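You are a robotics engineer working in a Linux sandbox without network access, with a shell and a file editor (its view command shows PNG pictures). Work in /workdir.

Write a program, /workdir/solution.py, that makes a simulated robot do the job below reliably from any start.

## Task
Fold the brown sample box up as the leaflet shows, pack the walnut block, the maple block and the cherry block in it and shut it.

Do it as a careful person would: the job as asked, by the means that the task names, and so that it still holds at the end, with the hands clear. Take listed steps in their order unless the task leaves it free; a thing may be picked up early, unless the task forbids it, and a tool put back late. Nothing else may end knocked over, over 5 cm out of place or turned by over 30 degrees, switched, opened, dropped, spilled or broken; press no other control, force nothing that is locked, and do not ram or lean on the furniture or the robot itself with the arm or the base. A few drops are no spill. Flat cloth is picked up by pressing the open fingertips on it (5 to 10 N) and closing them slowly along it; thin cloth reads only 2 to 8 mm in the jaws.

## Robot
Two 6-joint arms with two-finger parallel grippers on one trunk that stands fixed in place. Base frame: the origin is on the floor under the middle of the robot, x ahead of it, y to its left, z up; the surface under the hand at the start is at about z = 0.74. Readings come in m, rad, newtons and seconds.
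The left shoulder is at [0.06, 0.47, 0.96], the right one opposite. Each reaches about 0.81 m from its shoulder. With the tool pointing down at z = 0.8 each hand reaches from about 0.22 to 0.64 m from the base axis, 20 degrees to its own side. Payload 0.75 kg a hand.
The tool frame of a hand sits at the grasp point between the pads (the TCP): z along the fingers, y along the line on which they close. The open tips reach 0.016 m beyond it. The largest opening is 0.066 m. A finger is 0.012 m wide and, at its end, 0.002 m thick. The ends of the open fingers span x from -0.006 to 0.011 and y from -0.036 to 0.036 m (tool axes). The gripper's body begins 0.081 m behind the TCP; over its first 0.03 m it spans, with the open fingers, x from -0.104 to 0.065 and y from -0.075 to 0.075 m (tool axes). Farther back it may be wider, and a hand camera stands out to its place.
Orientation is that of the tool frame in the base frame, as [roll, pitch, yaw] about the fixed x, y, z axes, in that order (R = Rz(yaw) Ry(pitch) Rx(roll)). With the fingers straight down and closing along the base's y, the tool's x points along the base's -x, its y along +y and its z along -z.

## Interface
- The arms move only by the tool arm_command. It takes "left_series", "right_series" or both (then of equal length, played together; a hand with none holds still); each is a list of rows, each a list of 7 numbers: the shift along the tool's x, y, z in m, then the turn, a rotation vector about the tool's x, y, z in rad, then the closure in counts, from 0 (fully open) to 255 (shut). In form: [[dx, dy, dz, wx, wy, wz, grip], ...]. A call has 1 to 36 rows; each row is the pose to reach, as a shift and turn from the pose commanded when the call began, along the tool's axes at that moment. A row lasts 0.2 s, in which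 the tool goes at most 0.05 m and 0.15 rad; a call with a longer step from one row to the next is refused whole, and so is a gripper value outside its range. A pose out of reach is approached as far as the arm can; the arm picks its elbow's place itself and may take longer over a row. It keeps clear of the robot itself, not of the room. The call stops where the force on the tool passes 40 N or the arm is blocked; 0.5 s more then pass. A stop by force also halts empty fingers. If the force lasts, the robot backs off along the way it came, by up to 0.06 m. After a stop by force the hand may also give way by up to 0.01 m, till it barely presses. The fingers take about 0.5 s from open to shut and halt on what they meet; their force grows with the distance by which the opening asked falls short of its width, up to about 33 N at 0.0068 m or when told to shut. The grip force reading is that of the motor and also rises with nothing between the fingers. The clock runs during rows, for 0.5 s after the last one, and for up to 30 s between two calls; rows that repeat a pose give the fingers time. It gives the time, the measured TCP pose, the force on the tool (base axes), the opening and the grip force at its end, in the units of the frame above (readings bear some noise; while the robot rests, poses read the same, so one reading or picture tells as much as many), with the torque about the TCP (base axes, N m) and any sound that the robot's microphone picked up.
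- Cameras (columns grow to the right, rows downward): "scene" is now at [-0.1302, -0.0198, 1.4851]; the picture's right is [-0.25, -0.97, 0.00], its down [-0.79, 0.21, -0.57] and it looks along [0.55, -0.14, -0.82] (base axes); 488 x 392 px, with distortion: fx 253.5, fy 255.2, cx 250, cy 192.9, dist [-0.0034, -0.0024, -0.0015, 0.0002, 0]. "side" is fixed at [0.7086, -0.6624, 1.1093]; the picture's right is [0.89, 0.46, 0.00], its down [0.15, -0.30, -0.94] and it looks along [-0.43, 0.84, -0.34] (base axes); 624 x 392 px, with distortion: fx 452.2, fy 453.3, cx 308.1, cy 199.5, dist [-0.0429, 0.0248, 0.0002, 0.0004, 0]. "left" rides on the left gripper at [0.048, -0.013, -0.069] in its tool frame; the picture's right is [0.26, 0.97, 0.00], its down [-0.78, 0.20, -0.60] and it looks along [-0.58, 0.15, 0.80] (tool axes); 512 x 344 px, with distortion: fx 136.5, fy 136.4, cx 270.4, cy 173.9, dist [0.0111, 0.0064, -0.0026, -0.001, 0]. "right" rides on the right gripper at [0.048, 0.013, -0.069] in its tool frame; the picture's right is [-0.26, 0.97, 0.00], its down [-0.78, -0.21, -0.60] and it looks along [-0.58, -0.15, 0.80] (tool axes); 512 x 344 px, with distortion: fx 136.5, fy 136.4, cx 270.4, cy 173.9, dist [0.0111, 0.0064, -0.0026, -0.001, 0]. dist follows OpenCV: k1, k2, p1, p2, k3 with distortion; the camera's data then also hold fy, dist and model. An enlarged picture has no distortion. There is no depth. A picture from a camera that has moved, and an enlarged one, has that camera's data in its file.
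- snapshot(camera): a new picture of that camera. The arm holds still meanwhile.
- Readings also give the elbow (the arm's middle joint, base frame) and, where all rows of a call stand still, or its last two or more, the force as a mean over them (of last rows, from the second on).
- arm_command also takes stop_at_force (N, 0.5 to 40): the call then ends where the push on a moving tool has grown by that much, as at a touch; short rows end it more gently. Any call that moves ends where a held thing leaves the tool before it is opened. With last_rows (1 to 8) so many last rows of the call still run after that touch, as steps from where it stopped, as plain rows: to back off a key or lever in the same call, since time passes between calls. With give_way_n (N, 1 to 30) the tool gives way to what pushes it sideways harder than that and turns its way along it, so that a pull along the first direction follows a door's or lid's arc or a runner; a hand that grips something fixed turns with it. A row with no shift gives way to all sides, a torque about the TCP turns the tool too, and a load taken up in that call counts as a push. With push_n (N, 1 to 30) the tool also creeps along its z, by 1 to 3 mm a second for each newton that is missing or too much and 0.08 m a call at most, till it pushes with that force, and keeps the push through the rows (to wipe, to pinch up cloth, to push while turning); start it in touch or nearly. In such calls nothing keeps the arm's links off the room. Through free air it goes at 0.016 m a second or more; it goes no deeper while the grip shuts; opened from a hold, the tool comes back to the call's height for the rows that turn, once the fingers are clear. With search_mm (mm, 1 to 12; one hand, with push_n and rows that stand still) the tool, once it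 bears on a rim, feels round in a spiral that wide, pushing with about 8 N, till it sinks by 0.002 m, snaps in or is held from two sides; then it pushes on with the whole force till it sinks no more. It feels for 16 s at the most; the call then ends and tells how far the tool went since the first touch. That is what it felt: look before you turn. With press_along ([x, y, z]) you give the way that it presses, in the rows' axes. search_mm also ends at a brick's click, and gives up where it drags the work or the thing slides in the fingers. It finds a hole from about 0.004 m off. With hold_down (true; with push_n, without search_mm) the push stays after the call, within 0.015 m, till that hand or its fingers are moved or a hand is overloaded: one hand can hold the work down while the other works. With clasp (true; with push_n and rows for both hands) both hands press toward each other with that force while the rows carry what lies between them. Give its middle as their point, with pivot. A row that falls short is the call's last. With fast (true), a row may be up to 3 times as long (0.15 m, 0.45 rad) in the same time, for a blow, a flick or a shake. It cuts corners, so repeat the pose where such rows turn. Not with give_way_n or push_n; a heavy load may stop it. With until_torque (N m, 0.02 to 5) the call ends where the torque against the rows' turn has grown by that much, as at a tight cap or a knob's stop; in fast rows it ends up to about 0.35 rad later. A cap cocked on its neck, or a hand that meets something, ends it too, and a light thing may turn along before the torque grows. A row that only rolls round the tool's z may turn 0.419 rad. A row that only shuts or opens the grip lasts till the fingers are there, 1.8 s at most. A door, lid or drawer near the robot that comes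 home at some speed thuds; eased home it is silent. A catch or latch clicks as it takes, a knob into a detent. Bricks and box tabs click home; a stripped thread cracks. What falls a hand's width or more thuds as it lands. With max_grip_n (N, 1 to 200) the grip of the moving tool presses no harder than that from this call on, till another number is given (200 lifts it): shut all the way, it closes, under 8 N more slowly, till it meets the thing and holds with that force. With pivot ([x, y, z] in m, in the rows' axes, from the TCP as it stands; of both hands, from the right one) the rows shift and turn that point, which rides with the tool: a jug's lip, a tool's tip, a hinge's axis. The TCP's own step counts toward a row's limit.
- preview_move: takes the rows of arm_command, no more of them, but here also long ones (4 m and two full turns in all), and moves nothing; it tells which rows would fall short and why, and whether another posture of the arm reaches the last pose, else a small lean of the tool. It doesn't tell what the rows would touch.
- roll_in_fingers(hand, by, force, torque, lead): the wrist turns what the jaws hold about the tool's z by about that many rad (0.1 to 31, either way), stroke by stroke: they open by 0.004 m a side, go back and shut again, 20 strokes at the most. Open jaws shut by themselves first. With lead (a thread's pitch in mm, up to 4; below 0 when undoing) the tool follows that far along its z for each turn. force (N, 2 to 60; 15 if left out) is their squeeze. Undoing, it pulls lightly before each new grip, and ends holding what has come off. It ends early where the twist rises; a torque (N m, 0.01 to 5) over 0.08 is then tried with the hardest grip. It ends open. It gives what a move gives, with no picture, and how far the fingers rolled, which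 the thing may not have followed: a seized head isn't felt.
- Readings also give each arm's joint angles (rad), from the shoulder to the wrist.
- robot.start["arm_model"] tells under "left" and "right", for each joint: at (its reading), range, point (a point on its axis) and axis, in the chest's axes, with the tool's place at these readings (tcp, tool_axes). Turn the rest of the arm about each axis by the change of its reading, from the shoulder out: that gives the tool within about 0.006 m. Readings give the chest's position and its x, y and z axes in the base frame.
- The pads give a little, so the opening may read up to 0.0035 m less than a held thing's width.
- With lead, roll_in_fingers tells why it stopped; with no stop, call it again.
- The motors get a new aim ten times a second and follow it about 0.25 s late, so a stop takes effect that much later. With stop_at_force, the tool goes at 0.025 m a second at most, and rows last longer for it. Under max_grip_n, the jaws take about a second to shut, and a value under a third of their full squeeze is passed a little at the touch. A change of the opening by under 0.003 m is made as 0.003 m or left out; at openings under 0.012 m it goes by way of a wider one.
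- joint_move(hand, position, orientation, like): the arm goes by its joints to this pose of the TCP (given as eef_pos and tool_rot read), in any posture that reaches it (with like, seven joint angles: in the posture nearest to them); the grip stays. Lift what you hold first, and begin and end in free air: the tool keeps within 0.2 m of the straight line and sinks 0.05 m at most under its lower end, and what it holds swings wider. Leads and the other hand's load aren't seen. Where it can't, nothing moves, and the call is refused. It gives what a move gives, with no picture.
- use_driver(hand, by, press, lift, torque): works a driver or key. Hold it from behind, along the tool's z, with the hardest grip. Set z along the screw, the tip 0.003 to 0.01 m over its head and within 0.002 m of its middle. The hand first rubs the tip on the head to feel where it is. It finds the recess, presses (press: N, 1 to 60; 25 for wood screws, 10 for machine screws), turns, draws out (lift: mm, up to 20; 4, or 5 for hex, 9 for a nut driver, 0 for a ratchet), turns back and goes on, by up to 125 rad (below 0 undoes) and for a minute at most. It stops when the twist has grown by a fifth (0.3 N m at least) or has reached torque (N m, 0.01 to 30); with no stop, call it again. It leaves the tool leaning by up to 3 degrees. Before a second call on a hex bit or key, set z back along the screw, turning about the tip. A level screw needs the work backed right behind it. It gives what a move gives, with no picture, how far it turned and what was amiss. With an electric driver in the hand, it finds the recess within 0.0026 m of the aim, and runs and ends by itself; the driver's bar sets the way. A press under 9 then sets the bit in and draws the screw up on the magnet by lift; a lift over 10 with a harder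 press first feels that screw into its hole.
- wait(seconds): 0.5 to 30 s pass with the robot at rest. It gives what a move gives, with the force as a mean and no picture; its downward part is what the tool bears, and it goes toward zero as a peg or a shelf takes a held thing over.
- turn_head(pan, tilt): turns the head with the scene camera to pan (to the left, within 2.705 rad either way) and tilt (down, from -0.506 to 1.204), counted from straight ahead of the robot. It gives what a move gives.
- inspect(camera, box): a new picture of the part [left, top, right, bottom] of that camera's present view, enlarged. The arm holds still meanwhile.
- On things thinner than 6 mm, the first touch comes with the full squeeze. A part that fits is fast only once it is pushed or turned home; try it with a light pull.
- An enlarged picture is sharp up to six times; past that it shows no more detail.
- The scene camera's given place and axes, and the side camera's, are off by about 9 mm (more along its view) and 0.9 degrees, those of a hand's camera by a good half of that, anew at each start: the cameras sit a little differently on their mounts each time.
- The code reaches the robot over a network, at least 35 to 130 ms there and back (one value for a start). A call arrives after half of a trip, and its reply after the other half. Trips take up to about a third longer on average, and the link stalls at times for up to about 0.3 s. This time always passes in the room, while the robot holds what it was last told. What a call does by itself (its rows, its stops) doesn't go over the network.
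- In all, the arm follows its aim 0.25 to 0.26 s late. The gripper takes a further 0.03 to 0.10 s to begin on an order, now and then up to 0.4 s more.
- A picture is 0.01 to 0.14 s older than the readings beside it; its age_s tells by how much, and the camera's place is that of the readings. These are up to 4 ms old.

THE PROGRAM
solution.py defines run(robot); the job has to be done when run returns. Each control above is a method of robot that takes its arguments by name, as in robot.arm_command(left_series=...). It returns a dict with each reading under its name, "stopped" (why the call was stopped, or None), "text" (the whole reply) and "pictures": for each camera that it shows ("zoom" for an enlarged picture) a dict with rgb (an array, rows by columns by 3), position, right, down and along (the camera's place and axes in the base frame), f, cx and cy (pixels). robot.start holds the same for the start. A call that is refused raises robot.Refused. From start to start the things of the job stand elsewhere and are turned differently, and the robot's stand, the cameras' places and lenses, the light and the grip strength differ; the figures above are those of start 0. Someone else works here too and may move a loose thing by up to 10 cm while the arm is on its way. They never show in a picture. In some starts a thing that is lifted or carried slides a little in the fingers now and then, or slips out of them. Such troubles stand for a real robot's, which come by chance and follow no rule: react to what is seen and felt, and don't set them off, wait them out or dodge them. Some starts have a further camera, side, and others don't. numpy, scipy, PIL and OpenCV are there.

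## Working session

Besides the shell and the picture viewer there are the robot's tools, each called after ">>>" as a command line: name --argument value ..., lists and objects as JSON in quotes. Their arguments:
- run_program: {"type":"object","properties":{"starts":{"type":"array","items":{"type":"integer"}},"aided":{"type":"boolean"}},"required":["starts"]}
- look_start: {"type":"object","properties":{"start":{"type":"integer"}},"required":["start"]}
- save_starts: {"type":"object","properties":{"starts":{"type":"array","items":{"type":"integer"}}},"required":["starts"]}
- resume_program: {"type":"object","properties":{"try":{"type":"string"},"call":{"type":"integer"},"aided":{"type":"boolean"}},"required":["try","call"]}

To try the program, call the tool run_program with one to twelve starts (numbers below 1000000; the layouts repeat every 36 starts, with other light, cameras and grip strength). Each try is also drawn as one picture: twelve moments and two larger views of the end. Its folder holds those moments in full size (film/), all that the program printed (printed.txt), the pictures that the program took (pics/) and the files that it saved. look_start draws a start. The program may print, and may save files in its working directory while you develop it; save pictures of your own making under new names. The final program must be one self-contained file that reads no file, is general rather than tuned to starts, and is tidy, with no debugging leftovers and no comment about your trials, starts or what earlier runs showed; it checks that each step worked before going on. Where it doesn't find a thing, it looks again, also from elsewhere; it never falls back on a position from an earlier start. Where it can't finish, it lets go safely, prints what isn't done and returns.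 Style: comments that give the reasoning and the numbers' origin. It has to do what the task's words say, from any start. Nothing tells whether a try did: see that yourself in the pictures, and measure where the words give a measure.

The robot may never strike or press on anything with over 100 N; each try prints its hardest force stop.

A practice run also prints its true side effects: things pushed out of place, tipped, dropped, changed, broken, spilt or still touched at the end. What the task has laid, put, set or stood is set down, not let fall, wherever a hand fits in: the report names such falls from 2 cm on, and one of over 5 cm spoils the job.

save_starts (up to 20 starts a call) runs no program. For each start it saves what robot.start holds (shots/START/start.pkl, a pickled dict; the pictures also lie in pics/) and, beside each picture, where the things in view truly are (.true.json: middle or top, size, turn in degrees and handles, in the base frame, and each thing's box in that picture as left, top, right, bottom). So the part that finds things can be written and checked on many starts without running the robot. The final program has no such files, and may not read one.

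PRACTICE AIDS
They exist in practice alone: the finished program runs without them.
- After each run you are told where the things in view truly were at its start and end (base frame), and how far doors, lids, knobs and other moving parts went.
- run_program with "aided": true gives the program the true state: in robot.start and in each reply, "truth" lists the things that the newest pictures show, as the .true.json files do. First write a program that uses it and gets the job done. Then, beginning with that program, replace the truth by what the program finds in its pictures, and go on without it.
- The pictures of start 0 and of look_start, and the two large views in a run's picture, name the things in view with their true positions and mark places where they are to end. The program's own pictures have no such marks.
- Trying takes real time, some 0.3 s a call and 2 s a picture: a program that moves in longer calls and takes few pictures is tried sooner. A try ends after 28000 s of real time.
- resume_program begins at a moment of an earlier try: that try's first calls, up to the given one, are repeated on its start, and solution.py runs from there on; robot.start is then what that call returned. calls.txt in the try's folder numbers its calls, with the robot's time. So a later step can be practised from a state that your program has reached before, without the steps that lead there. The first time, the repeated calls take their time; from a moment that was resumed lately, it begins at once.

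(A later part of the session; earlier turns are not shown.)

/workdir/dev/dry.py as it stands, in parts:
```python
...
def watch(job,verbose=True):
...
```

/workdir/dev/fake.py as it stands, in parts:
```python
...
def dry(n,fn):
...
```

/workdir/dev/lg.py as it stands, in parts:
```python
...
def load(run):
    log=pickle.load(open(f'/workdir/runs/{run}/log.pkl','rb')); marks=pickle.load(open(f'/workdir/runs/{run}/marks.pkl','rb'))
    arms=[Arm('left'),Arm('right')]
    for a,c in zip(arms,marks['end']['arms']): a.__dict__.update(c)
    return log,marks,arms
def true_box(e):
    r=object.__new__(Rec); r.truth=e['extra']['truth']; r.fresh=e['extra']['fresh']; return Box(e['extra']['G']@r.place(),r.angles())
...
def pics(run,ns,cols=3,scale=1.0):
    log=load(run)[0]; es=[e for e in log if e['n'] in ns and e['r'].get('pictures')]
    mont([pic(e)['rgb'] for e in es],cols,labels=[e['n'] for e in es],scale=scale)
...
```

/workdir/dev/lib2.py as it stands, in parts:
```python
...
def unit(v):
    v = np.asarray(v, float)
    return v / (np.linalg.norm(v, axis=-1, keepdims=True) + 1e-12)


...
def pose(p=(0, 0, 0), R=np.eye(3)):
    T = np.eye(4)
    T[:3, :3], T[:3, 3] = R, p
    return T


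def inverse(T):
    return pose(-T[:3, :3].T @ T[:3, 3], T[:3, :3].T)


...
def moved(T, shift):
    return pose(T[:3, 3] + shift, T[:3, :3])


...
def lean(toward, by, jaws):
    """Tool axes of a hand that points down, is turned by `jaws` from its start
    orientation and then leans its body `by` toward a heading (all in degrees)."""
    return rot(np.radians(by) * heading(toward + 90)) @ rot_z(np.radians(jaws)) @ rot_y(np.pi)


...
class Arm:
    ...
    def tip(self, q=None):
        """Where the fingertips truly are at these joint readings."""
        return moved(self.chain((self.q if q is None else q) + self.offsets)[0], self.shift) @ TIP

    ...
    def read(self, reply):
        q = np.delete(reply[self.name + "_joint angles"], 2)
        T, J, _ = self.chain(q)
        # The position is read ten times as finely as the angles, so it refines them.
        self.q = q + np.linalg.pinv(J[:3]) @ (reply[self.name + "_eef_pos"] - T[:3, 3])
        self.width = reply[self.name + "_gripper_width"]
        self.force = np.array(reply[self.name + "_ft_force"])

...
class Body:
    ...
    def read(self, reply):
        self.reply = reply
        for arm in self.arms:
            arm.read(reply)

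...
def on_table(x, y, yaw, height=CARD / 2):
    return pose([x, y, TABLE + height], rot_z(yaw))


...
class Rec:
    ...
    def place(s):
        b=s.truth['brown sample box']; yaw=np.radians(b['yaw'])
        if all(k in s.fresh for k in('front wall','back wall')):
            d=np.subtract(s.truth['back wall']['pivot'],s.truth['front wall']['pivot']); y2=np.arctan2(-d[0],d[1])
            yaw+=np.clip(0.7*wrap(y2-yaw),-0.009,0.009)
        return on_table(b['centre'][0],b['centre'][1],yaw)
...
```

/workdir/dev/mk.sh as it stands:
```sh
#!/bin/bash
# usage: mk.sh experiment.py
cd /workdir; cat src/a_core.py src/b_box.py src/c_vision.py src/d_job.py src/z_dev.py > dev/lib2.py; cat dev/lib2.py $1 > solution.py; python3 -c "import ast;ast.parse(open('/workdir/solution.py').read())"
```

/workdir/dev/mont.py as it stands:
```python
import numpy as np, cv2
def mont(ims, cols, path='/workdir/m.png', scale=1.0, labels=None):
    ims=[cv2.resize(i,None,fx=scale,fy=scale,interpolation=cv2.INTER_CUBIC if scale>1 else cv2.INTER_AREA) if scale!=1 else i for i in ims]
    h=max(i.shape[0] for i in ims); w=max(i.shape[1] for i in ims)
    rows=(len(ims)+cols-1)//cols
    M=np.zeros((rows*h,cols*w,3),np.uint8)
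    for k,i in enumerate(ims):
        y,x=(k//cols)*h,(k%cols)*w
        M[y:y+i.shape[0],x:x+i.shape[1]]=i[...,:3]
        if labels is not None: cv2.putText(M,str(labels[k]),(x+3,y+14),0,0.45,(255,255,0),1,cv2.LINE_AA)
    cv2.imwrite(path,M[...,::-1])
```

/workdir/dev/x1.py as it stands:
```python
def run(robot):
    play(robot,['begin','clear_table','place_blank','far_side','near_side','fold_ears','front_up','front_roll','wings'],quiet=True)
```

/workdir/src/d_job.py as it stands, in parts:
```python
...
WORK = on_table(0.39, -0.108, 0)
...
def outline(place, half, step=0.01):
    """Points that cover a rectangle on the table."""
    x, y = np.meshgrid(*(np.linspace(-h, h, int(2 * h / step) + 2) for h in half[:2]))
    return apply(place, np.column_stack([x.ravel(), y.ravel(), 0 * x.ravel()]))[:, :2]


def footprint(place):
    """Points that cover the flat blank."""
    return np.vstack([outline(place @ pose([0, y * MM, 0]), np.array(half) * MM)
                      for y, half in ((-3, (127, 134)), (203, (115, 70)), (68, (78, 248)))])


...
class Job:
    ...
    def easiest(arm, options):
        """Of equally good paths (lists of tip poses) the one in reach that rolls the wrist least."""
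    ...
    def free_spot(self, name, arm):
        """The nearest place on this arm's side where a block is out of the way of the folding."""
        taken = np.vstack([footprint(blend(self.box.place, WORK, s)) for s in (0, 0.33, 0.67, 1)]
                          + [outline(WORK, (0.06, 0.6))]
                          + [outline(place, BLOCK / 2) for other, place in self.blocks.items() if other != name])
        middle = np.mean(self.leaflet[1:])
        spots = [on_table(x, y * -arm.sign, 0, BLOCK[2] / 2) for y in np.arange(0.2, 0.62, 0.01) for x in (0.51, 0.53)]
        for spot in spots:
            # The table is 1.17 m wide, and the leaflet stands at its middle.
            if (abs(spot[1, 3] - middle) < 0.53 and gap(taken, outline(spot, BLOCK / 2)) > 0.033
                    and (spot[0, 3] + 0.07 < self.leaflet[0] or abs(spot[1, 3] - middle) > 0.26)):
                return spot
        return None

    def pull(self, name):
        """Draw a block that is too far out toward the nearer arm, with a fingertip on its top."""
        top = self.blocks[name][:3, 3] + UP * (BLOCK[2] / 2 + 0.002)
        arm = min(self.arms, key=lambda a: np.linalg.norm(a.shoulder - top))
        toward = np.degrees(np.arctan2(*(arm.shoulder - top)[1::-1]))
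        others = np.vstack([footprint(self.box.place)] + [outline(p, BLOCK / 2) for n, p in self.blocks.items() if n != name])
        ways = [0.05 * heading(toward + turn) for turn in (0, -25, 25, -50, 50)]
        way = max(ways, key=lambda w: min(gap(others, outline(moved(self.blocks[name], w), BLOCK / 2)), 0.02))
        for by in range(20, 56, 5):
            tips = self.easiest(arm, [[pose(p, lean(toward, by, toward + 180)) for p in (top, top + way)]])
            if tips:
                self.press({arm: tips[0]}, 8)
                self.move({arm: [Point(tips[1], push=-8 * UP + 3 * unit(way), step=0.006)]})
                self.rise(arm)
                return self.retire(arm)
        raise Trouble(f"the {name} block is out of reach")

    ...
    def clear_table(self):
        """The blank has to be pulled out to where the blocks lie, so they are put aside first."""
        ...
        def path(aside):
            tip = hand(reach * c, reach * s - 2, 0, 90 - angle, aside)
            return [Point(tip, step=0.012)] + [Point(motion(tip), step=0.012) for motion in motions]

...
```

View /workdir/m.png

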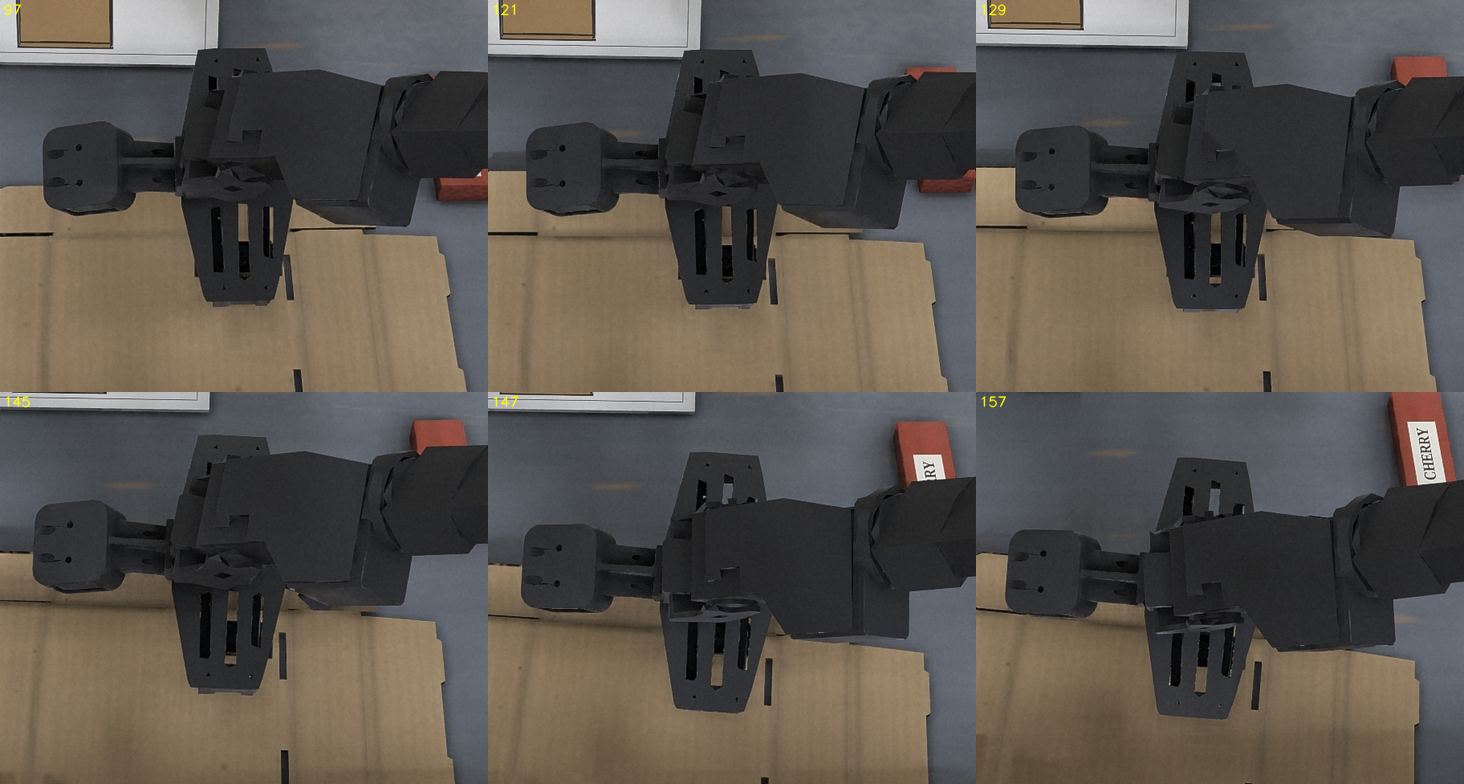

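```bash
cd /workdir; python3 - <<'E'
import sys; sys.path.insert(0,'dev')
from lg import *
log,marks,arms=load('029_start5')
for e in log:
    if 44<=e['n']<=48: print(e['n'],e['r']['right_eef_pos'],e['r']['right_tool_rot'],e['r']['left_eef_pos'],e['r']['left_tool_rot'])
pics('029_start5',[43,49],2)
E
```

```text
44 [0.3239, -0.391, 1.0201] [3.055, 0.002, 3.13] [0.5487, 0.0337, 0.8034] [3.138, 0.352, 2.419]
45 [0.3239, -0.391, 1.0201] [3.055, 0.002, 3.13] [0.5475, 0.0344, 0.7763] [3.136, 0.354, 2.41]
46 [0.3239, -0.391, 1.0201] [3.055, 0.002, 3.13] [0.5246, 0.0893, 0.759] [-3.136, 0.321, 2.423]
47 [0.3239, -0.391, 1.0201] [3.055, 0.002, 3.13] [0.5316, 0.0838, 0.8006] [-3.136, 0.351, 2.431]
48 [0.3239, -0.391, 1.0201] [3.055, 0.002, 3.13] [0.3227, 0.4064, 1.0161] [3.134, 0.008, -3.122]
```

View /workdir/m.png

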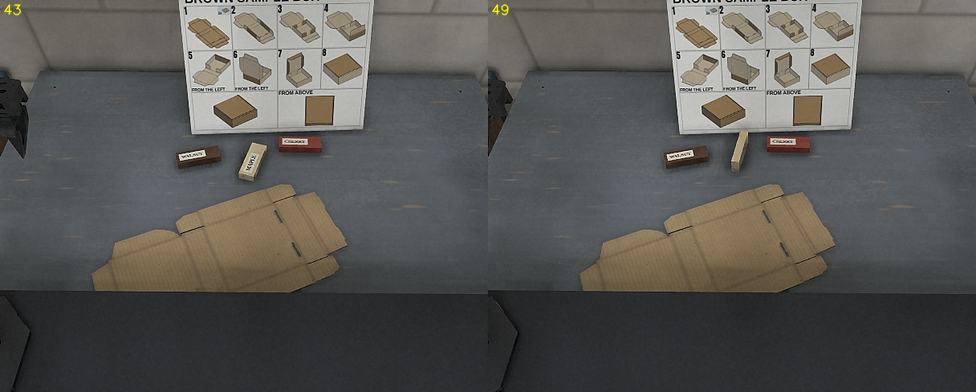

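```bash
cd /workdir; python3 - <<'E'
s=open('src/d_job.py').read()
s=s.replace("+ [outline(WORK, (0.06, 0.6))]","+ [footprint(on_table(WORK[0, 3], -0.04, 0)), outline(WORK, (0.04, 0.6))]")
s=s.replace('''        for by in range(20, 56, 5):
            tips = self.easiest(arm, [[pose(p, lean(toward, by, toward + 180)) for p in (top, top + way)]])''','''        # A finger near the leading edge would tip the block up, so it bears behind the middle.
        top = top - 0.013 * unit(way)
        for by in range(20, 56, 5):
            tips = self.easiest(arm, [[pose(p, lean(toward, by, toward + 180)) for p in (top, top + way)]])''')
open('src/d_job.py','w').write(s)
E
dev/mk.sh dev/x1.py; cat > /tmp/t6.py <<'E'
exec(open('/workdir/dev/dry.py').read())
def g(job):
    watch(job,False); out=[]
    c,p=job.carry,job.pull
    def carry(name,arm,tips,h):
        c(name,arm,tips,h); job.blocks[name]=tips[1]@inverse(tips[0])@job.blocks[name]; out.append((name[0],arm.name[0],job.blocks[name][:2,3].round(2).tolist())); return True
    def pull(name):
        p(name); top=job.blocks[name][:3,3]; arm=min(job.arms,key=lambda a:np.linalg.norm(a.shoulder-top)); job.blocks[name]=moved(job.blocks[name],0.045*unit((arm.shoulder-top)*[1,1,0])); out.append('pull '+name[0])
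    job.carry,job.pull=carry,pull
    try: job.clear_table()
    except Trouble as e: out.append(e)
    print(out)
import os
for n in sorted(map(int,os.listdir('/workdir/shots'))): print(n,end=' '); dry(n,g)
E
python3 /tmp/t6.py
```

```text
0 [('c', 'r', [0.53, -0.34]), ('m', 'r', [0.53, -0.41]), ('w', 'l', [0.53, 0.33])]
1 [('w', 'l', [0.53, 0.33]), ('c', 'r', [0.53, -0.34]), ('m', 'r', [0.53, -0.41])]
2 [('w', 'l', [0.53, 0.37]), ('c', 'l', [0.53, 0.44]), 'pull m', ('m', 'l', [0.53, 0.51])]
3 [('c', 'r', [0.53, -0.34]), ('w', 'l', [0.53, 0.33]), ('m', 'l', [0.53, 0.4])]
4 [('w', 'l', [0.53, 0.33]), ('c', 'r', [0.53, -0.34]), ('m', 'l', [0.53, 0.4])]
5 [('w', 'l', [0.53, 0.33]), ('m', 'l', [0.53, 0.4]), 'pull c', ('c', 'r', [0.53, -0.34])]
6 [('w', 'l', [0.53, 0.35]), ('c', 'r', [0.53, -0.34]), ('m', 'l', [0.53, 0.42])]
7 [('w', 'l', [0.53, 0.33]), ('m', 'l', [0.53, 0.4]), ('c', 'r', [0.53, -0.34])]
8 [('w', 'l', [0.53, 0.33]), ('c', 'r', [0.53, -0.34]), 'pull m', ('m', 'l', [0.53, 0.4])]
9 [('m', 'l', [0.53, 0.42]), ('c', 'r', [0.53, -0.34]), 'pull w', ('w', 'l', [0.53, 0.49])]
10 [('w', 'l', [0.53, 0.39]), ('c', 'r', [0.53, -0.34]), 'pull m', ('m', 'l', [0.53, 0.46])]
11 [('c', 'r', [0.53, -0.34]), ('w', 'l', [0.53, 0.43]), ('m', 'l', [0.53, 0.5])]
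```

>>> run_program --starts '[5,2,3]' --aided true

```text
start 5: the program ran to its end; ended at 787 s after 312 calls; force stops 1, the hardest at 40 N; side effects: none; picture: runs/030_start5/film.png
truly, at the start (base frame, m): brown sample box middle [0.329, 0.026, 0.741], turned 23.0 degrees; walnut block middle [0.564, 0.159, 0.749], turned -75.0 degrees; brown sample box inside top [0.328, 0.028, 0.743], turned 23.0 degrees; maple block middle [0.552, 0.032, 0.749], turned -17.0 degrees; cherry block middle [0.608, -0.079, 0.749], turned -91.0 degrees; brown sample box left front ear middle [0.276, -0.113, 0.741], turned to -0.0 degrees (shut 90.0, open 0.0); brown sample box inner wall middle [0.391, -0.117, 0.741], turned to 0.0 degrees (shut 90.0, open 0.0); brown sample box wall top middle [0.381, -0.093, 0.741], turned to -0.0 degrees (shut 90.0, open 0.0); brown sample box front wall middle [0.371, -0.069, 0.741], turned to -0.0 degrees (shut 90.0, open 0.0); brown sample box left side middle [0.234, -0.015, 0.741], turned to 0.0 degrees (shut 90.0, open 0.0); brown sample box right front ear middle [0.467, -0.03, 0.741], turned to -0.0 degrees (shut 90.0, open 0.0); brown sample box back wall middle [0.288, 0.122, 0.741], turned to -0.0 degrees (shut 90.0, open 0.0); brown sample box left back ear middle [0.193, 0.08, 0.741], turned to 0.0 degrees (shut 90.0, open 0.0); brown sample box lid middle [0.248, 0.213, 0.741], turned to -0.0 degrees (shut 90.0, open 0.0); brown sample box left lid wing middle [0.161, 0.178, 0.741], turned to 0.0 degrees (shut 90.0, open 0.0); brown sample box right side middle [0.425, 0.068, 0.741], turned to 0.0 degrees (shut 90.0, open 0.0)
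truly, at the end (base frame, m): brown sample box middle [0.412, -0.039, 0.742], turned 1.0 degrees; walnut block middle [0.531, 0.337, 0.749], turned 0.0 degrees; brown sample box inside top [0.412, -0.037, 0.743], turned 1.0 degrees; maple block middle [0.529, 0.418, 0.749], turned 0.0 degrees; cherry block middle [0.532, -0.336, 0.749], turned -179.0 degrees; brown sample box lid flap middle [0.409, 0.259, 0.742], turned to 0.7 degrees (shut 90.0, open 0.0); brown sample box inner wall middle [0.414, -0.195, 0.744], turned to 1.3 degrees (shut 90.0, open 0.0); brown sample box left front ear middle [0.324, -0.146, 0.763], turned to -7.4 degrees (shut 90.0, open 0.0); brown sample box left lid wing middle [0.316, 0.166, 0.742], turned to 1.2 degrees (shut 90.0, open 0.0); brown sample box wall top middle [0.414, -0.169, 0.742], turned to 1.3 degrees (shut 90.0, open 0.0); brown sample box lid middle [0.41, 0.164, 0.741], turned to 0.0 degrees (shut 90.0, open 0.0); brown sample box front wall middle [0.413, -0.143, 0.742], turned to 0.9 degrees (shut 90.0, open 0.0); brown sample box right front ear middle [0.496, -0.145, 0.764], turned to 1.5 degrees (shut 90.0, open 0.0); brown sample box right lid wing middle [0.504, 0.168, 0.742], turned to 1.1 degrees (shut 90.0, open 0.0); brown sample box left back ear middle [0.327, 0.064, 0.764], turned to 3.2 degrees (shut 90.0, open 0.0)
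truly, parts that move: brown sample box left front ear turns from 90 (shut) to 0 (open) degrees: -0 at the start, -57.1 to -0 on the way, -7.4 at the end; brown sample box inner wall turns from 90 (shut) to 0 (open) degrees: 0 at the start, 0 to 5.7 on the way, 1.3 at the end; brown sample box wall top turns from 90 (shut) to 0 (open) degrees: -0 at the start, -0.2 to 12.8 on the way, 1.3 at the end; brown sample box front wall turns from 90 (shut) to 0 (open) degrees: -0 at the start, -0 to 2.6 on the way, 0.9 at the end; brown sample box left side turns from 90 (shut) to 0 (open) degrees: 0 at the start, 0 to 154 on the way, 80 at the end; brown sample box right front ear turns from 90 (shut) to 0 (open) degrees: -0 at the start, -26.1 to 1.5 on the way, 1.5 at the end; brown sample box back wall turns from 90 (shut) to 0 (open) degrees: -0 at the start, -7 to 13.2 on the way, -0 at the end; brown sample box left back ear turns from 90 (shut) to 0 (open) degrees: 0 at the start, -57.1 to 17.7 on the way, 3.2 at the end
real s 784 calls 312

start 2: the program ran to its end; ended at 476 s after 188 calls; force stops 0; side effects: sample box is still touched; picture: runs/030_start2/film.png
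truly, at the start (base frame, m): brown sample box middle [0.291, 0.064, 0.741], turned -10.0 degrees; walnut block middle [0.483, 0.154, 0.749], turned 69.0 degrees; brown sample box inside top [0.291, 0.066, 0.743], turned -10.0 degrees; maple block middle [0.591, 0.263, 0.749], turned -83.0 degrees; cherry block middle [0.485, -0.045, 0.749], turned 130.0 degrees; brown sample box front wall middle [0.272, -0.039, 0.741], turned to -0.0 degrees (shut 90.0, open 0.0); brown sample box wall top middle [0.268, -0.064, 0.741], turned to -0.0 degrees (shut 90.0, open 0.0); brown sample box inner wall middle [0.263, -0.089, 0.741], turned to 0.0 degrees (shut 90.0, open 0.0); brown sample box right front ear middle [0.374, -0.06, 0.741], turned to -0.0 degrees (shut 90.0, open 0.0); brown sample box left front ear middle [0.17, -0.022, 0.741], turned to -0.0 degrees (shut 90.0, open 0.0); brown sample box right lid wing middle [0.421, 0.25, 0.741], turned to 0.0 degrees (shut 90.0, open 0.0); brown sample box right side middle [0.394, 0.045, 0.741], turned to 0.0 degrees (shut 90.0, open 0.0); brown sample box lid flap middle [0.344, 0.357, 0.741], turned to 0.0 degrees (shut 90.0, open 0.0); brown sample box lid middle [0.327, 0.264, 0.741], turned to 0.0 degrees (shut 90.0, open 0.0); brown sample box left side middle [0.189, 0.083, 0.741], turned to 0.0 degrees (shut 90.0, open 0.0); brown sample box right back ear middle [0.412, 0.148, 0.741], turned to 0.0 degrees (shut 90.0, open 0.0)
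truly, at the end (base frame, m): brown sample box middle [0.411, -0.114, 0.741], turned -3.0 degrees; walnut block middle [0.526, 0.365, 0.749], turned -179.0 degrees; brown sample box inside top [0.411, -0.112, 0.743], turned -3.0 degrees; maple block middle [0.522, 0.435, 0.749], turned 2.0 degrees; cherry block middle [0.534, -0.341, 0.749], turned -179.0 degrees; brown sample box front wall middle [0.406, -0.218, 0.742], turned to 0.8 degrees (shut 90.0, open 0.0); brown sample box wall top middle [0.405, -0.244, 0.742], turned to -0.1 degrees (shut 90.0, open 0.0); brown sample box left back ear middle [0.334, -0.007, 0.764], turned to 2.0 degrees (shut 90.0, open 0.0); brown sample box left front ear middle [0.324, -0.217, 0.764], turned to -0.5 degrees (shut 90.0, open 0.0); brown sample box inner wall middle [0.404, -0.269, 0.743], turned to 0.2 degrees (shut 90.0, open 0.0); brown sample box right front ear middle [0.488, -0.224, 0.764], turned to 0.4 degrees (shut 90.0, open 0.0); brown sample box left side middle [0.329, -0.11, 0.764], turned to 87.6 degrees (shut 90.0, open 0.0); brown sample box right side middle [0.493, -0.117, 0.764], turned to 87.4 degrees (shut 90.0, open 0.0); brown sample box back wall middle [0.415, -0.01, 0.741], turned to 0.0 degrees (shut 90.0, open 0.0); brown sample box left lid wing middle [0.326, 0.096, 0.742], turned to 1.4 degrees (shut 90.0, open 0.0); brown sample box lid middle [0.42, 0.089, 0.741], turned to -0.0 degrees (shut 90.0, open 0.0)
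truly, parts that move: brown sample box front wall turns from 90 (shut) to 0 (open) degrees: -0 at the start, -0 to 1.8 on the way, 0.8 at the end; brown sample box wall top turns from 90 (shut) to 0 (open) degrees: -0 at the start, -0.1 to 0.7 on the way, -0.1 at the end; brown sample box inner wall turns from 90 (shut) to 0 (open) degrees: 0 at the start, 0 to 0.6 on the way, 0.2 at the end; brown sample box right front ear turns from 90 (shut) to 0 (open) degrees: -0 at the start, -27.9 to 0.4 on the way, 0.4 at the end; brown sample box left front ear turns from 90 (shut) to 0 (open) degrees: -0 at the start, -27.9 to 1.3 on the way, -0.5 at the end; brown sample box right lid wing turns from 90 (shut) to 0 (open) degrees: 0 at the start, 0 to 3.8 on the way, 1.3 at the end; brown sample box right side turns from 90 (shut) to 0 (open) degrees: 0 at the start, 0 to 146.4 on the way, 87.4 at the end; brown sample box lid flap turns from 90 (shut) to 0 (open) degrees: 0 at the start, 0 to 0 on the way, 0 at the end
real s 492 calls 188

start 3: the program ran to its end; ended at 747 s after 308 calls; force stops 1, the hardest at 40 N; side effects: none; picture: runs/030_start3/film.png
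truly, at the start (base frame, m): brown sample box middle [0.311, -0.057, 0.741], turned -2.0 degrees; walnut block middle [0.584, 0.267, 0.749], turned -34.0 degrees; brown sample box inside top [0.311, -0.055, 0.743], turned -2.0 degrees; maple block middle [0.503, 0.118, 0.749], turned 54.0 degrees; cherry block middle [0.529, -0.192, 0.749], turned -130.0 degrees; brown sample box front wall middle [0.308, -0.161, 0.741], turned to -0.0 degrees (shut 90.0, open 0.0); brown sample box wall top middle [0.307, -0.187, 0.741], turned to -0.0 degrees (shut 90.0, open 0.0); brown sample box right front ear middle [0.412, -0.167, 0.741], turned to -0.0 degrees (shut 90.0, open 0.0); brown sample box right side middle [0.415, -0.06, 0.741], turned to 0.0 degrees (shut 90.0, open 0.0); brown sample box inner wall middle [0.306, -0.213, 0.741], turned to 0.0 degrees (shut 90.0, open 0.0); brown sample box lid middle [0.317, 0.146, 0.741], turned to 0.0 degrees (shut 90.0, open 0.0); brown sample box back wall middle [0.314, 0.047, 0.741], turned to -0.0 degrees (shut 90.0, open 0.0); brown sample box left front ear middle [0.204, -0.161, 0.741], turned to -0.0 degrees (shut 90.0, open 0.0); brown sample box left side middle [0.207, -0.054, 0.741], turned to 0.0 degrees (shut 90.0, open 0.0); brown sample box right lid wing middle [0.411, 0.146, 0.741], turned to 0.0 degrees (shut 90.0, open 0.0); brown sample box right back ear middle [0.418, 0.044, 0.741], turned to 0.0 degrees (shut 90.0, open 0.0)
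truly, at the end (base frame, m): brown sample box middle [0.412, -0.043, 0.742], turned 1.0 degrees; walnut block middle [0.533, 0.451, 0.749], turned 0.0 degrees; brown sample box inside top [0.412, -0.041, 0.743], turned 1.0 degrees; maple block middle [0.531, 0.371, 0.749], turned -180.0 degrees; cherry block middle [0.525, -0.346, 0.749], turned 179.0 degrees; brown sample box lid flap middle [0.407, 0.255, 0.742], turned to 0.7 degrees (shut 90.0, open 0.0); brown sample box inner wall middle [0.415, -0.199, 0.744], turned to 1.3 degrees (shut 90.0, open 0.0); brown sample box left front ear middle [0.324, -0.151, 0.763], turned to -10.4 degrees (shut 90.0, open 0.0); brown sample box left lid wing middle [0.314, 0.162, 0.742], turned to 1.2 degrees (shut 90.0, open 0.0); brown sample box lid middle [0.408, 0.16, 0.742], turned to -0.1 degrees (shut 90.0, open 0.0); brown sample box wall top middle [0.414, -0.173, 0.742], turned to 1.3 degrees (shut 90.0, open 0.0); brown sample box front wall middle [0.414, -0.147, 0.742], turned to 1.0 degrees (shut 90.0, open 0.0); brown sample box right lid wing middle [0.502, 0.165, 0.742], turned to 1.1 degrees (shut 90.0, open 0.0); brown sample box right front ear middle [0.498, -0.148, 0.764], turned to 0.7 degrees (shut 90.0, open 0.0); brown sample box left back ear middle [0.327, 0.059, 0.764], turned to 3.6 degrees (shut 90.0, open 0.0)
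truly, parts that move: brown sample box front wall turns from 90 (shut) to 0 (open) degrees: -0 at the start, -0 to 2.4 on the way, 1 at the end; brown sample box wall top turns from 90 (shut) to 0 (open) degrees: -0 at the start, -0.2 to 12.2 on the way, 1.3 at the end; brown sample box right front ear turns from 90 (shut) to 0 (open) degrees: -0 at the start, -22.1 to 2.3 on the way, 0.7 at the end; brown sample box right side turns from 90 (shut) to 0 (open) degrees: 0 at the start, 0 to 143.9 on the way, 81.9 at the end; brown sample box inner wall turns from 90 (shut) to 0 (open) degrees: 0 at the start, 0 to 5.9 on the way, 1.3 at the end; brown sample box lid turns from 90 (shut) to 0 (open) degrees: 0 at the start, -0.3 to 5.7 on the way, -0.1 at the end; brown sample box back wall turns from 90 (shut) to 0 (open) degrees: -0 at the start, -7.1 to 13.5 on the way, 0.1 at the end; brown sample box left front ear turns from 90 (shut) to 0 (open) degrees: -0 at the start, -65.6 to 0.4 on the way, -10.4 at the end
real s 745 calls 308
```

```bash
cd /workdir; cat > dev/o.sh <<'E'
#!/bin/bash
# usage: o.sh RUN from-mark [width]
sed -n "/== $2/,\$p" /workdir/runs/$1/out.txt | grep -v "^  File\|~~\|\^\^\|^    [a-zA-Z_.]*[( ].*(\|^Traceback" | sed 's/ [a-z]*?\?=-\?1\b//g' | cut -c1-${3:-170}
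E
chmod +x dev/o.sh; dev/o.sh 030_start5 far_side | head -60; dev/o.sh 030_start2 far_side
```

```text
== far_side
   peak 105 [-43.9  23.8 145.4] [-4.6 -0.6 -6.7] w46.6 g4.3 [-21.4  18.4   4.3] [0.42, -0.105] y2 t41 fw=2 bw=13 fs=41 ns=9 fw=4
    look 111 [0.398, -0.105] y2 t0 fs=9
    look 114 [0.398, -0.106] y2 t0 fs=9
   peak 119 [ 35.  -44.6  19.4] [5.1 0.6 7.4] w44.9 g0.7 [ 4.8 -0.1 17.9] [0.395, -0.108] y0 t0 fs=140 ffe=-10 fbe=-10
    look 126 [0.395, -0.108] y0 t0 fs=87 ffe=-12 fbe?=-12
MARK far_side 126 t 274
== near_side
   rolled 133 [ 27.2 -27.4 122.8] [ 0.7 -2.4 -2.8] w1.9 g25.9 [11.1 14.5 -7. ] [0.373, -0.112] y-1 t42 bw=13 lid=6 fs=87 ns=41 ffe=-12 fbe=-12 nw=4
    look 138 [0.396, -0.111] y0 t0 fs=86 ns=13 ffe=-12 fbe?=-12
    look 141 [0.397, -0.112] y0 t0 fs=86 ns=13 ffe=-12 fbe=-12
   peak 146 [-30.7 -44.3  21. ] [0.3 0.7 5.9] w45.6 g2.6 [-15.7 -14.1  23.5] [0.4, -0.112] y1 t0 fs=86 ns=144 ffe=-12 nfe=-20 fbe=-12 nbe=-20
    look 153 [0.4, -0.112] y1 t0 fs=86 ns=92 ffe=-12 nfe=-31 fbe?=-12 nbe?=-31
MARK near_side 153 t 366
== fold_ears
    look 166 [0.404, -0.112] y3 t0 fs=87 ns=92 nfe=-2 fbe?=-12 nbe?=-31
    look 177 [0.409, -0.113] y4 t0 fs=87 ns=92 fbe?=-12 nbe?=-31
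    look 188 [0.413, -0.115] y6 t0 fs=87 ns=92 fbe?=-12 nbe?=-31
    look 200 [0.415, -0.114] y6 t0 fs=87 ns=92 nfe=-7
    look 211 [0.418, -0.113] y5 t0 fs=87 ns=92 nfe=-7
  ! 215 fold_ears ['stopped in row 23 (left hand): the force on the tool passed its limit at 40 N (the readings are from after the stop); the commanded pose is now the me
    look 223 [0.435, -0.122] y3 t0 fs=85 ns=92 nfe=-7 nbe?=4
MARK fold_ears 223 t 597
== front_up
    look 231 [0.407, -0.034] y-1 t0 fs?=85 ns?=89 nfe=-7 nbe=4
    look 239 [0.408, -0.039] y-1 t0 fs?=85 ns?=86 nfe=-7 nbe=3
    look 247 [0.408, -0.038] y-1 t0 fs?=85 ns?=83 nfe=-7 nbe=3
    look 248 [0.408, -0.038] y-1 t0 fs?=85 ns?=83 nfe=-7 nbe=3
    look 251 [0.408, -0.038] y-1 t0 fs=85 ns=83 nfe=-7 nbe=3
   peak 256 [  9.3 -55.5 106. ] [ 9.3  2.7 22.4] w45.1 g0.1 [-13.4 -12.3  -0.3] [0.409, -0.039] y-1 t0 fs=85 ns=83 nfe=-7 nbe=3
    look 262 [0.409, -0.04] y-1 t0 fs?=85 ns=83 nfe=-7 nbe=3
    look 265 [0.41, -0.041] y-1 t0 fs=85 ns=83 nfe=-7 nbe=3
   peak 270 [  8.8 -55.5 105.2] [ 8.9  2.7 21.6] w45.1 g0.1 [-13.6 -12.4   0.5] [0.411, -0.042] y-1 t0 fs=85 ns=83 nfe=-7 nbe=3
    look 276 [0.411, -0.042] y-1 t0 fs?=85 ns=83 nfe=-7 nbe=3
   rolled 283 [-83.   13.2  73.9] [ 1.6  8.5 -6.4] w1.9 g28.9 [-14.3  35.1   0.2] [0.411, -0.053] y0 t21 fw=2 wt=13 iw=6 fs=85 ns=85 nfe=-11 nbe=3
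    look 288 [0.409, -0.043] y-1 t0 fs?=85 ns=83 nfe=-8 nbe=3
   rolled 295 [-82.   14.3  73.5] [ 2.7  9.5 -6.9] w1.9 g28.8 [-14.4  35.5   1.2] [0.41, -0.053] y1 t20 fw=2 wt=12 iw=6 fs=85 ns=85 ffe=2 nfe=-12 nbe=3
    look 300 [0.411, -0.035] y0 t0 fs?=85 ns?=82 ffe=2 nfe=-7 nbe=3
   rolled 307 [-80.8  16.8  74.4] [ 4.1 11.8 -5.4] w1.9 g28.6 [-12.   28.5  -2.1] [0.415, -0.054] y3 t16 fw=3 wt=8 iw=6 fs=85 ns=80 ffe=2 nfe=-7 nbe=3
    look 312 [0.412, -0.039] y1 t0 fs?=85 ns?=80 ffe=2 nfe=-7 nbe=3
<run_path>.Trouble: the front wall does not stay up
MARK end 312 t 787
== far_side
   peak 99 [-44.1  25.8 145.8] [-4.9  1.5 -6.2] w46.2 g5.8 [-23.6  22.6   6.5] [0.411, -0.102] y0 t40 fw=2 bw=13 fs=40 ns=12 fw=4
    look 105 [0.39, -0.101] y-1 t0 fs=10 fw=2
    look 108 [0.391, -0.102] y-1 t0 fs=10 fw=2
   peak 113 [ 35.2 -45.7  20.8] [ 5.3 -0.9  8.7] w44.2 g0.0 [11.2  3.2 19.1] [0.388, -0.105] y-2 t0 fs=141 ffe=-11 fbe=-11 fw?=2
    look 120 [0.388, -0.104] y-2 t0 fs=87 ffe=-13 fbe?=-13
MARK far_side 120 t 252
== near_side
   rolled 127 [ 27.6 -29.2 121.5] [ 1.1 -4.2 -3.9] w2.0 g30.3 [12.1 13.4 -7.1] [0.365, -0.108] y-4 t41 bw=13 lid=6 fs=87 ns=41 ffe=-13 fbe=-13 nw=4
    look 132 [0.388, -0.107] y-3 t0 fs=86 ns=13 ffe=-13 fbe?=-13
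    look 135 [0.389, -0.108] y-3 t0 fs=86 ns=13 ffe=-13 fbe=-13
   peak 140 [-30.6 -44.7  21.1] [0.4 0.3 6. ] w45.6 g2.4 [-16.5 -15.2  20.1] [0.393, -0.107] y-2 t0 fs=86 ns=142 ffe=-13 nfe=-14 fbe=-13 nbe=-14
    look 147 [0.393, -0.107] y-2 t0 fs=86 ns=88 ffe=-13 nfe=-13 fbe?=-13 nbe?=-13
MARK near_side 147 t 343
== fold_ears
    look 160 [0.396, -0.11] y-1 t0 fs=88 ns=88 fbe?=-13 nbe?=-13
    look 171 [0.4, -0.111] y0 t0 fs=88 ns=88 fbe?=-13 nbe?=-13
    look 182 [0.402, -0.114] y0 t0 fs=88 ns=88 fbe?=-13 nbe?=-13
    self.swing_ear(name, arm)
<run_path>.Trouble: the box is out of the left hand's reach
MARK end 188 t 476
```

```bash
cd /workdir; ls runs/030_start5/film runs/030_start5/pics | head -30; python3 - <<'E'
import sys; sys.path.insert(0,'dev')
from lg import *
log,marks,arms=load('030_start5')
for e in log:
    if 154<=e['n']<=166 and e['call']=='arm_command': print(e['n'],[ (k,len(v)) for k,v in e['args'].items() if 'series' in k],e['r']['right_eef_pos'],e['r']['right_ft_force'],e['r']['left_ft_force'])
print(list(pickle.load(open('shots/5/start.pkl','rb'))['pictures']))
pics('030_start5',[153,166],2,1.5)
E
```

```text
runs/030_start5/film:
00_0s.png
01_26s.png
02_51s.png
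03_96s.png
04_123s.png
05_160s.png
06_202s.png
07_278s.png
08_376s.png
09_529s.png
10_656s.png
11_787s.png

runs/030_start5/pics:
000_left.json
000_left.png
000_right.json
000_right.png
000_scene.json
000_scene.png
000_side.json
000_side.png
004_scene.json
004_scene.png
005_zoom.json
005_zoom.png
006_zoom.json
006_zoom.png
008_left.json
154 [('left_series', 16)] [0.3239, -0.3903, 1.0195] [12.3, 3.4, 1.0] [-11.8, 13.8, 2.5]
155 [('left_series', 9)] [0.3239, -0.3902, 1.0195] [12.2, 3.5, 3.2] [3.1, 0.3, 25.1]
156 [('right_series', 17)] [0.2811, -0.2094, 0.8493] [1.7, 1.8, 5.9] [1.8, -1.5, 21.7]
157 [('right_series', 36)] [0.3542, -0.1819, 0.7877] [8.6, 11.9, -4.4] [-3.0, 6.9, 21.5]
158 [('right_series', 6)] [0.352, -0.2098, 0.7883] [9.1, 9.8, -4.9] [-3.8, 6.6, 21.6]
159 [('right_series', 7)] [0.3525, -0.2101, 0.8511] [-0.1, -0.1, -9.4] [-3.6, 7.0, 22.2]
160 [('right_series', 5)] [0.5105, -0.2168, 0.8499] [-17.2, -8.6, 0.3] [-3.5, 7.8, 21.6]
161 [('right_series', 36)] [0.4495, -0.2023, 0.7909] [15.1, 10.7, -5.1] [-3.2, 5.8, 20.9]
162 [('right_series', 2)] [0.4541, -0.2096, 0.7906] [14.8, 9.9, -5.2] [-3.3, 7.1, 21.9]
163 [('right_series', 6)] [0.4548, -0.2094, 0.8511] [-1.2, 0.2, -8.5] [-4.5, 5.3, 22.0]
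164 [('left_series', 8)] [0.4547, -0.2094, 0.8515] [-0.9, -0.6, -9.2] [2.7, -4.6, -6.9]
165 [('left_series', 16), ('right_series', 16)] [0.3236, -0.3909, 1.0188] [12.5, 3.5, 1.1] [11.9, -3.0, 1.6]
['scene', 'right', 'left', 'side']
```

View /workdir/m.png

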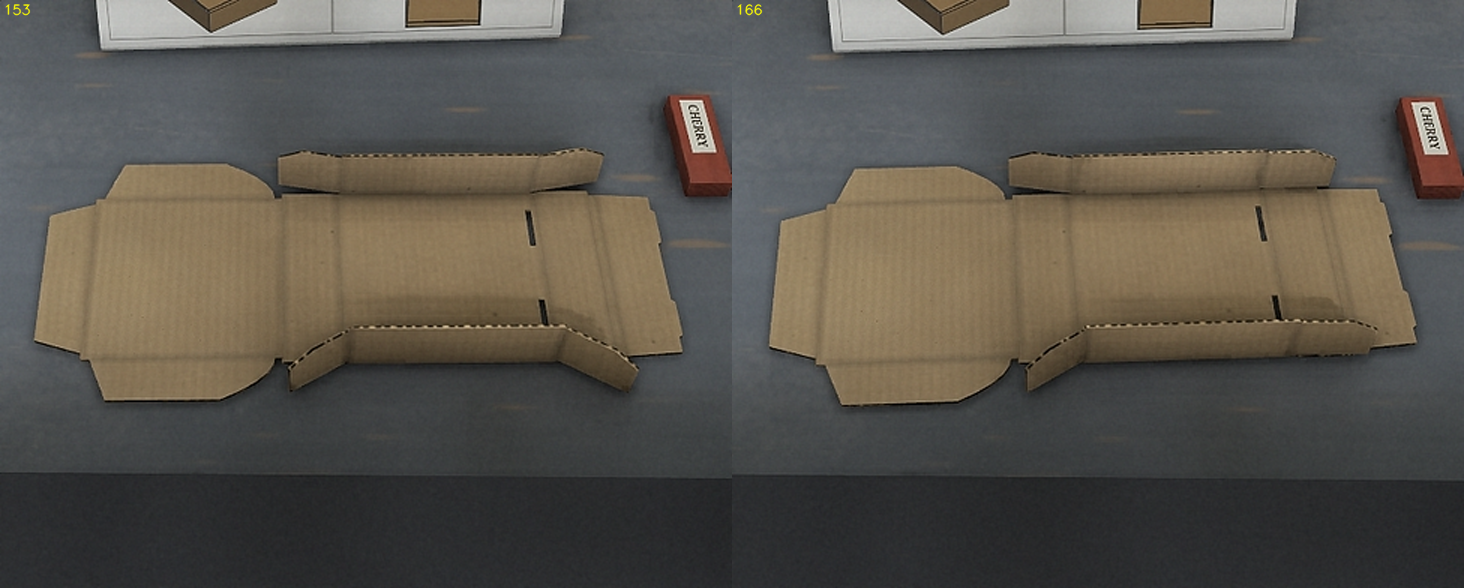

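```bash
cd /workdir; python3 - <<'E'
import sys; sys.path.insert(0,'dev')
from lg import *
log,marks,arms=load('030_start5')
for e in log:
    if 231<=e['n']<=247 and e['call']=='arm_command':
        k=[k for k in e['args'] if 'series' in k][0][:-7]; a=arms[k=='right']; a.read(e['r']); print(e['n'],k,len(e['args'][k+'_series']),a.tip()[:3,3],a.tip()[:3,2],round(a.width,4),e['r'][k+'_gripper_force'],a.force)
    if 231<=e['n']<=247 and e['extra']: print(true_box(e).place[:3,3])
E
```

```text
[ 0.406 -0.039  0.741]
232 right 15 [ 0.338 -0.037  0.855] [ 0.057  0.025 -0.998] 0.0338 0.0 [ -8.7 -15.3   1.8]
233 right 6 [ 0.338 -0.035  0.784] [ 0.054  0.022 -0.998] 0.0338 0.0 [0.7 1.1 4.7]
234 right 5 [ 0.337 -0.035  0.782] [ 0.051  0.024 -0.998] 0.0019 28.5 [-0.3 -0.7  4.1]
235 right 2 [ 0.324 -0.038  0.782] [ 0.05   0.018 -0.999] 0.0019 29.1 [11.4 16.9 -4.6]
236 right 5 [ 0.322 -0.037  0.819] [ 0.052  0.023 -0.998] 0.0338 0.0 [-0.4  0.  -8.6]
237 right 5 [ 0.321 -0.038  0.852] [ 0.053  0.025 -0.998] 0.0338 0.1 [ 0.9 -0.6 -8.8]
238 right 15 [ 0.319 -0.404  1.013] [ 0.036  0.029 -0.999] 0.0338 0.0 [12.1  2.4  2.4]
[ 0.407 -0.044  0.741]
240 right 15 [ 0.337 -0.041  0.854] [ 0.11   0.024 -0.994] 0.0338 0.1 [ -8.5 -14.3   0.7]
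241 right 6 [ 0.336 -0.039  0.783] [ 0.105  0.024 -0.994] 0.0338 0.0 [2.  3.6 5.7]
242 right 5 [ 0.336 -0.042  0.779] [ 0.099  0.013 -0.995] 0.0019 29.1 [ 0.5 -0.3  3.7]
243 right 2 [ 0.321 -0.038  0.781] [ 0.106  0.016 -0.994] 0.0019 28.9 [10.8 17.  -6.3]
244 right 5 [ 0.318 -0.038  0.817] [ 0.102  0.023 -0.994] 0.0338 0.2 [ 0.9  0.4 -9. ]
245 right 5 [ 0.316 -0.038  0.852] [ 0.103  0.024 -0.994] 0.0338 0.0 [ 1.3 -0.4 -8.4]
246 right 15 [ 0.319 -0.402  1.012] [ 0.03   0.025 -0.999] 0.0338 0.1 [12.3  2.6  3.1]
[ 0.407 -0.043  0.741]
```

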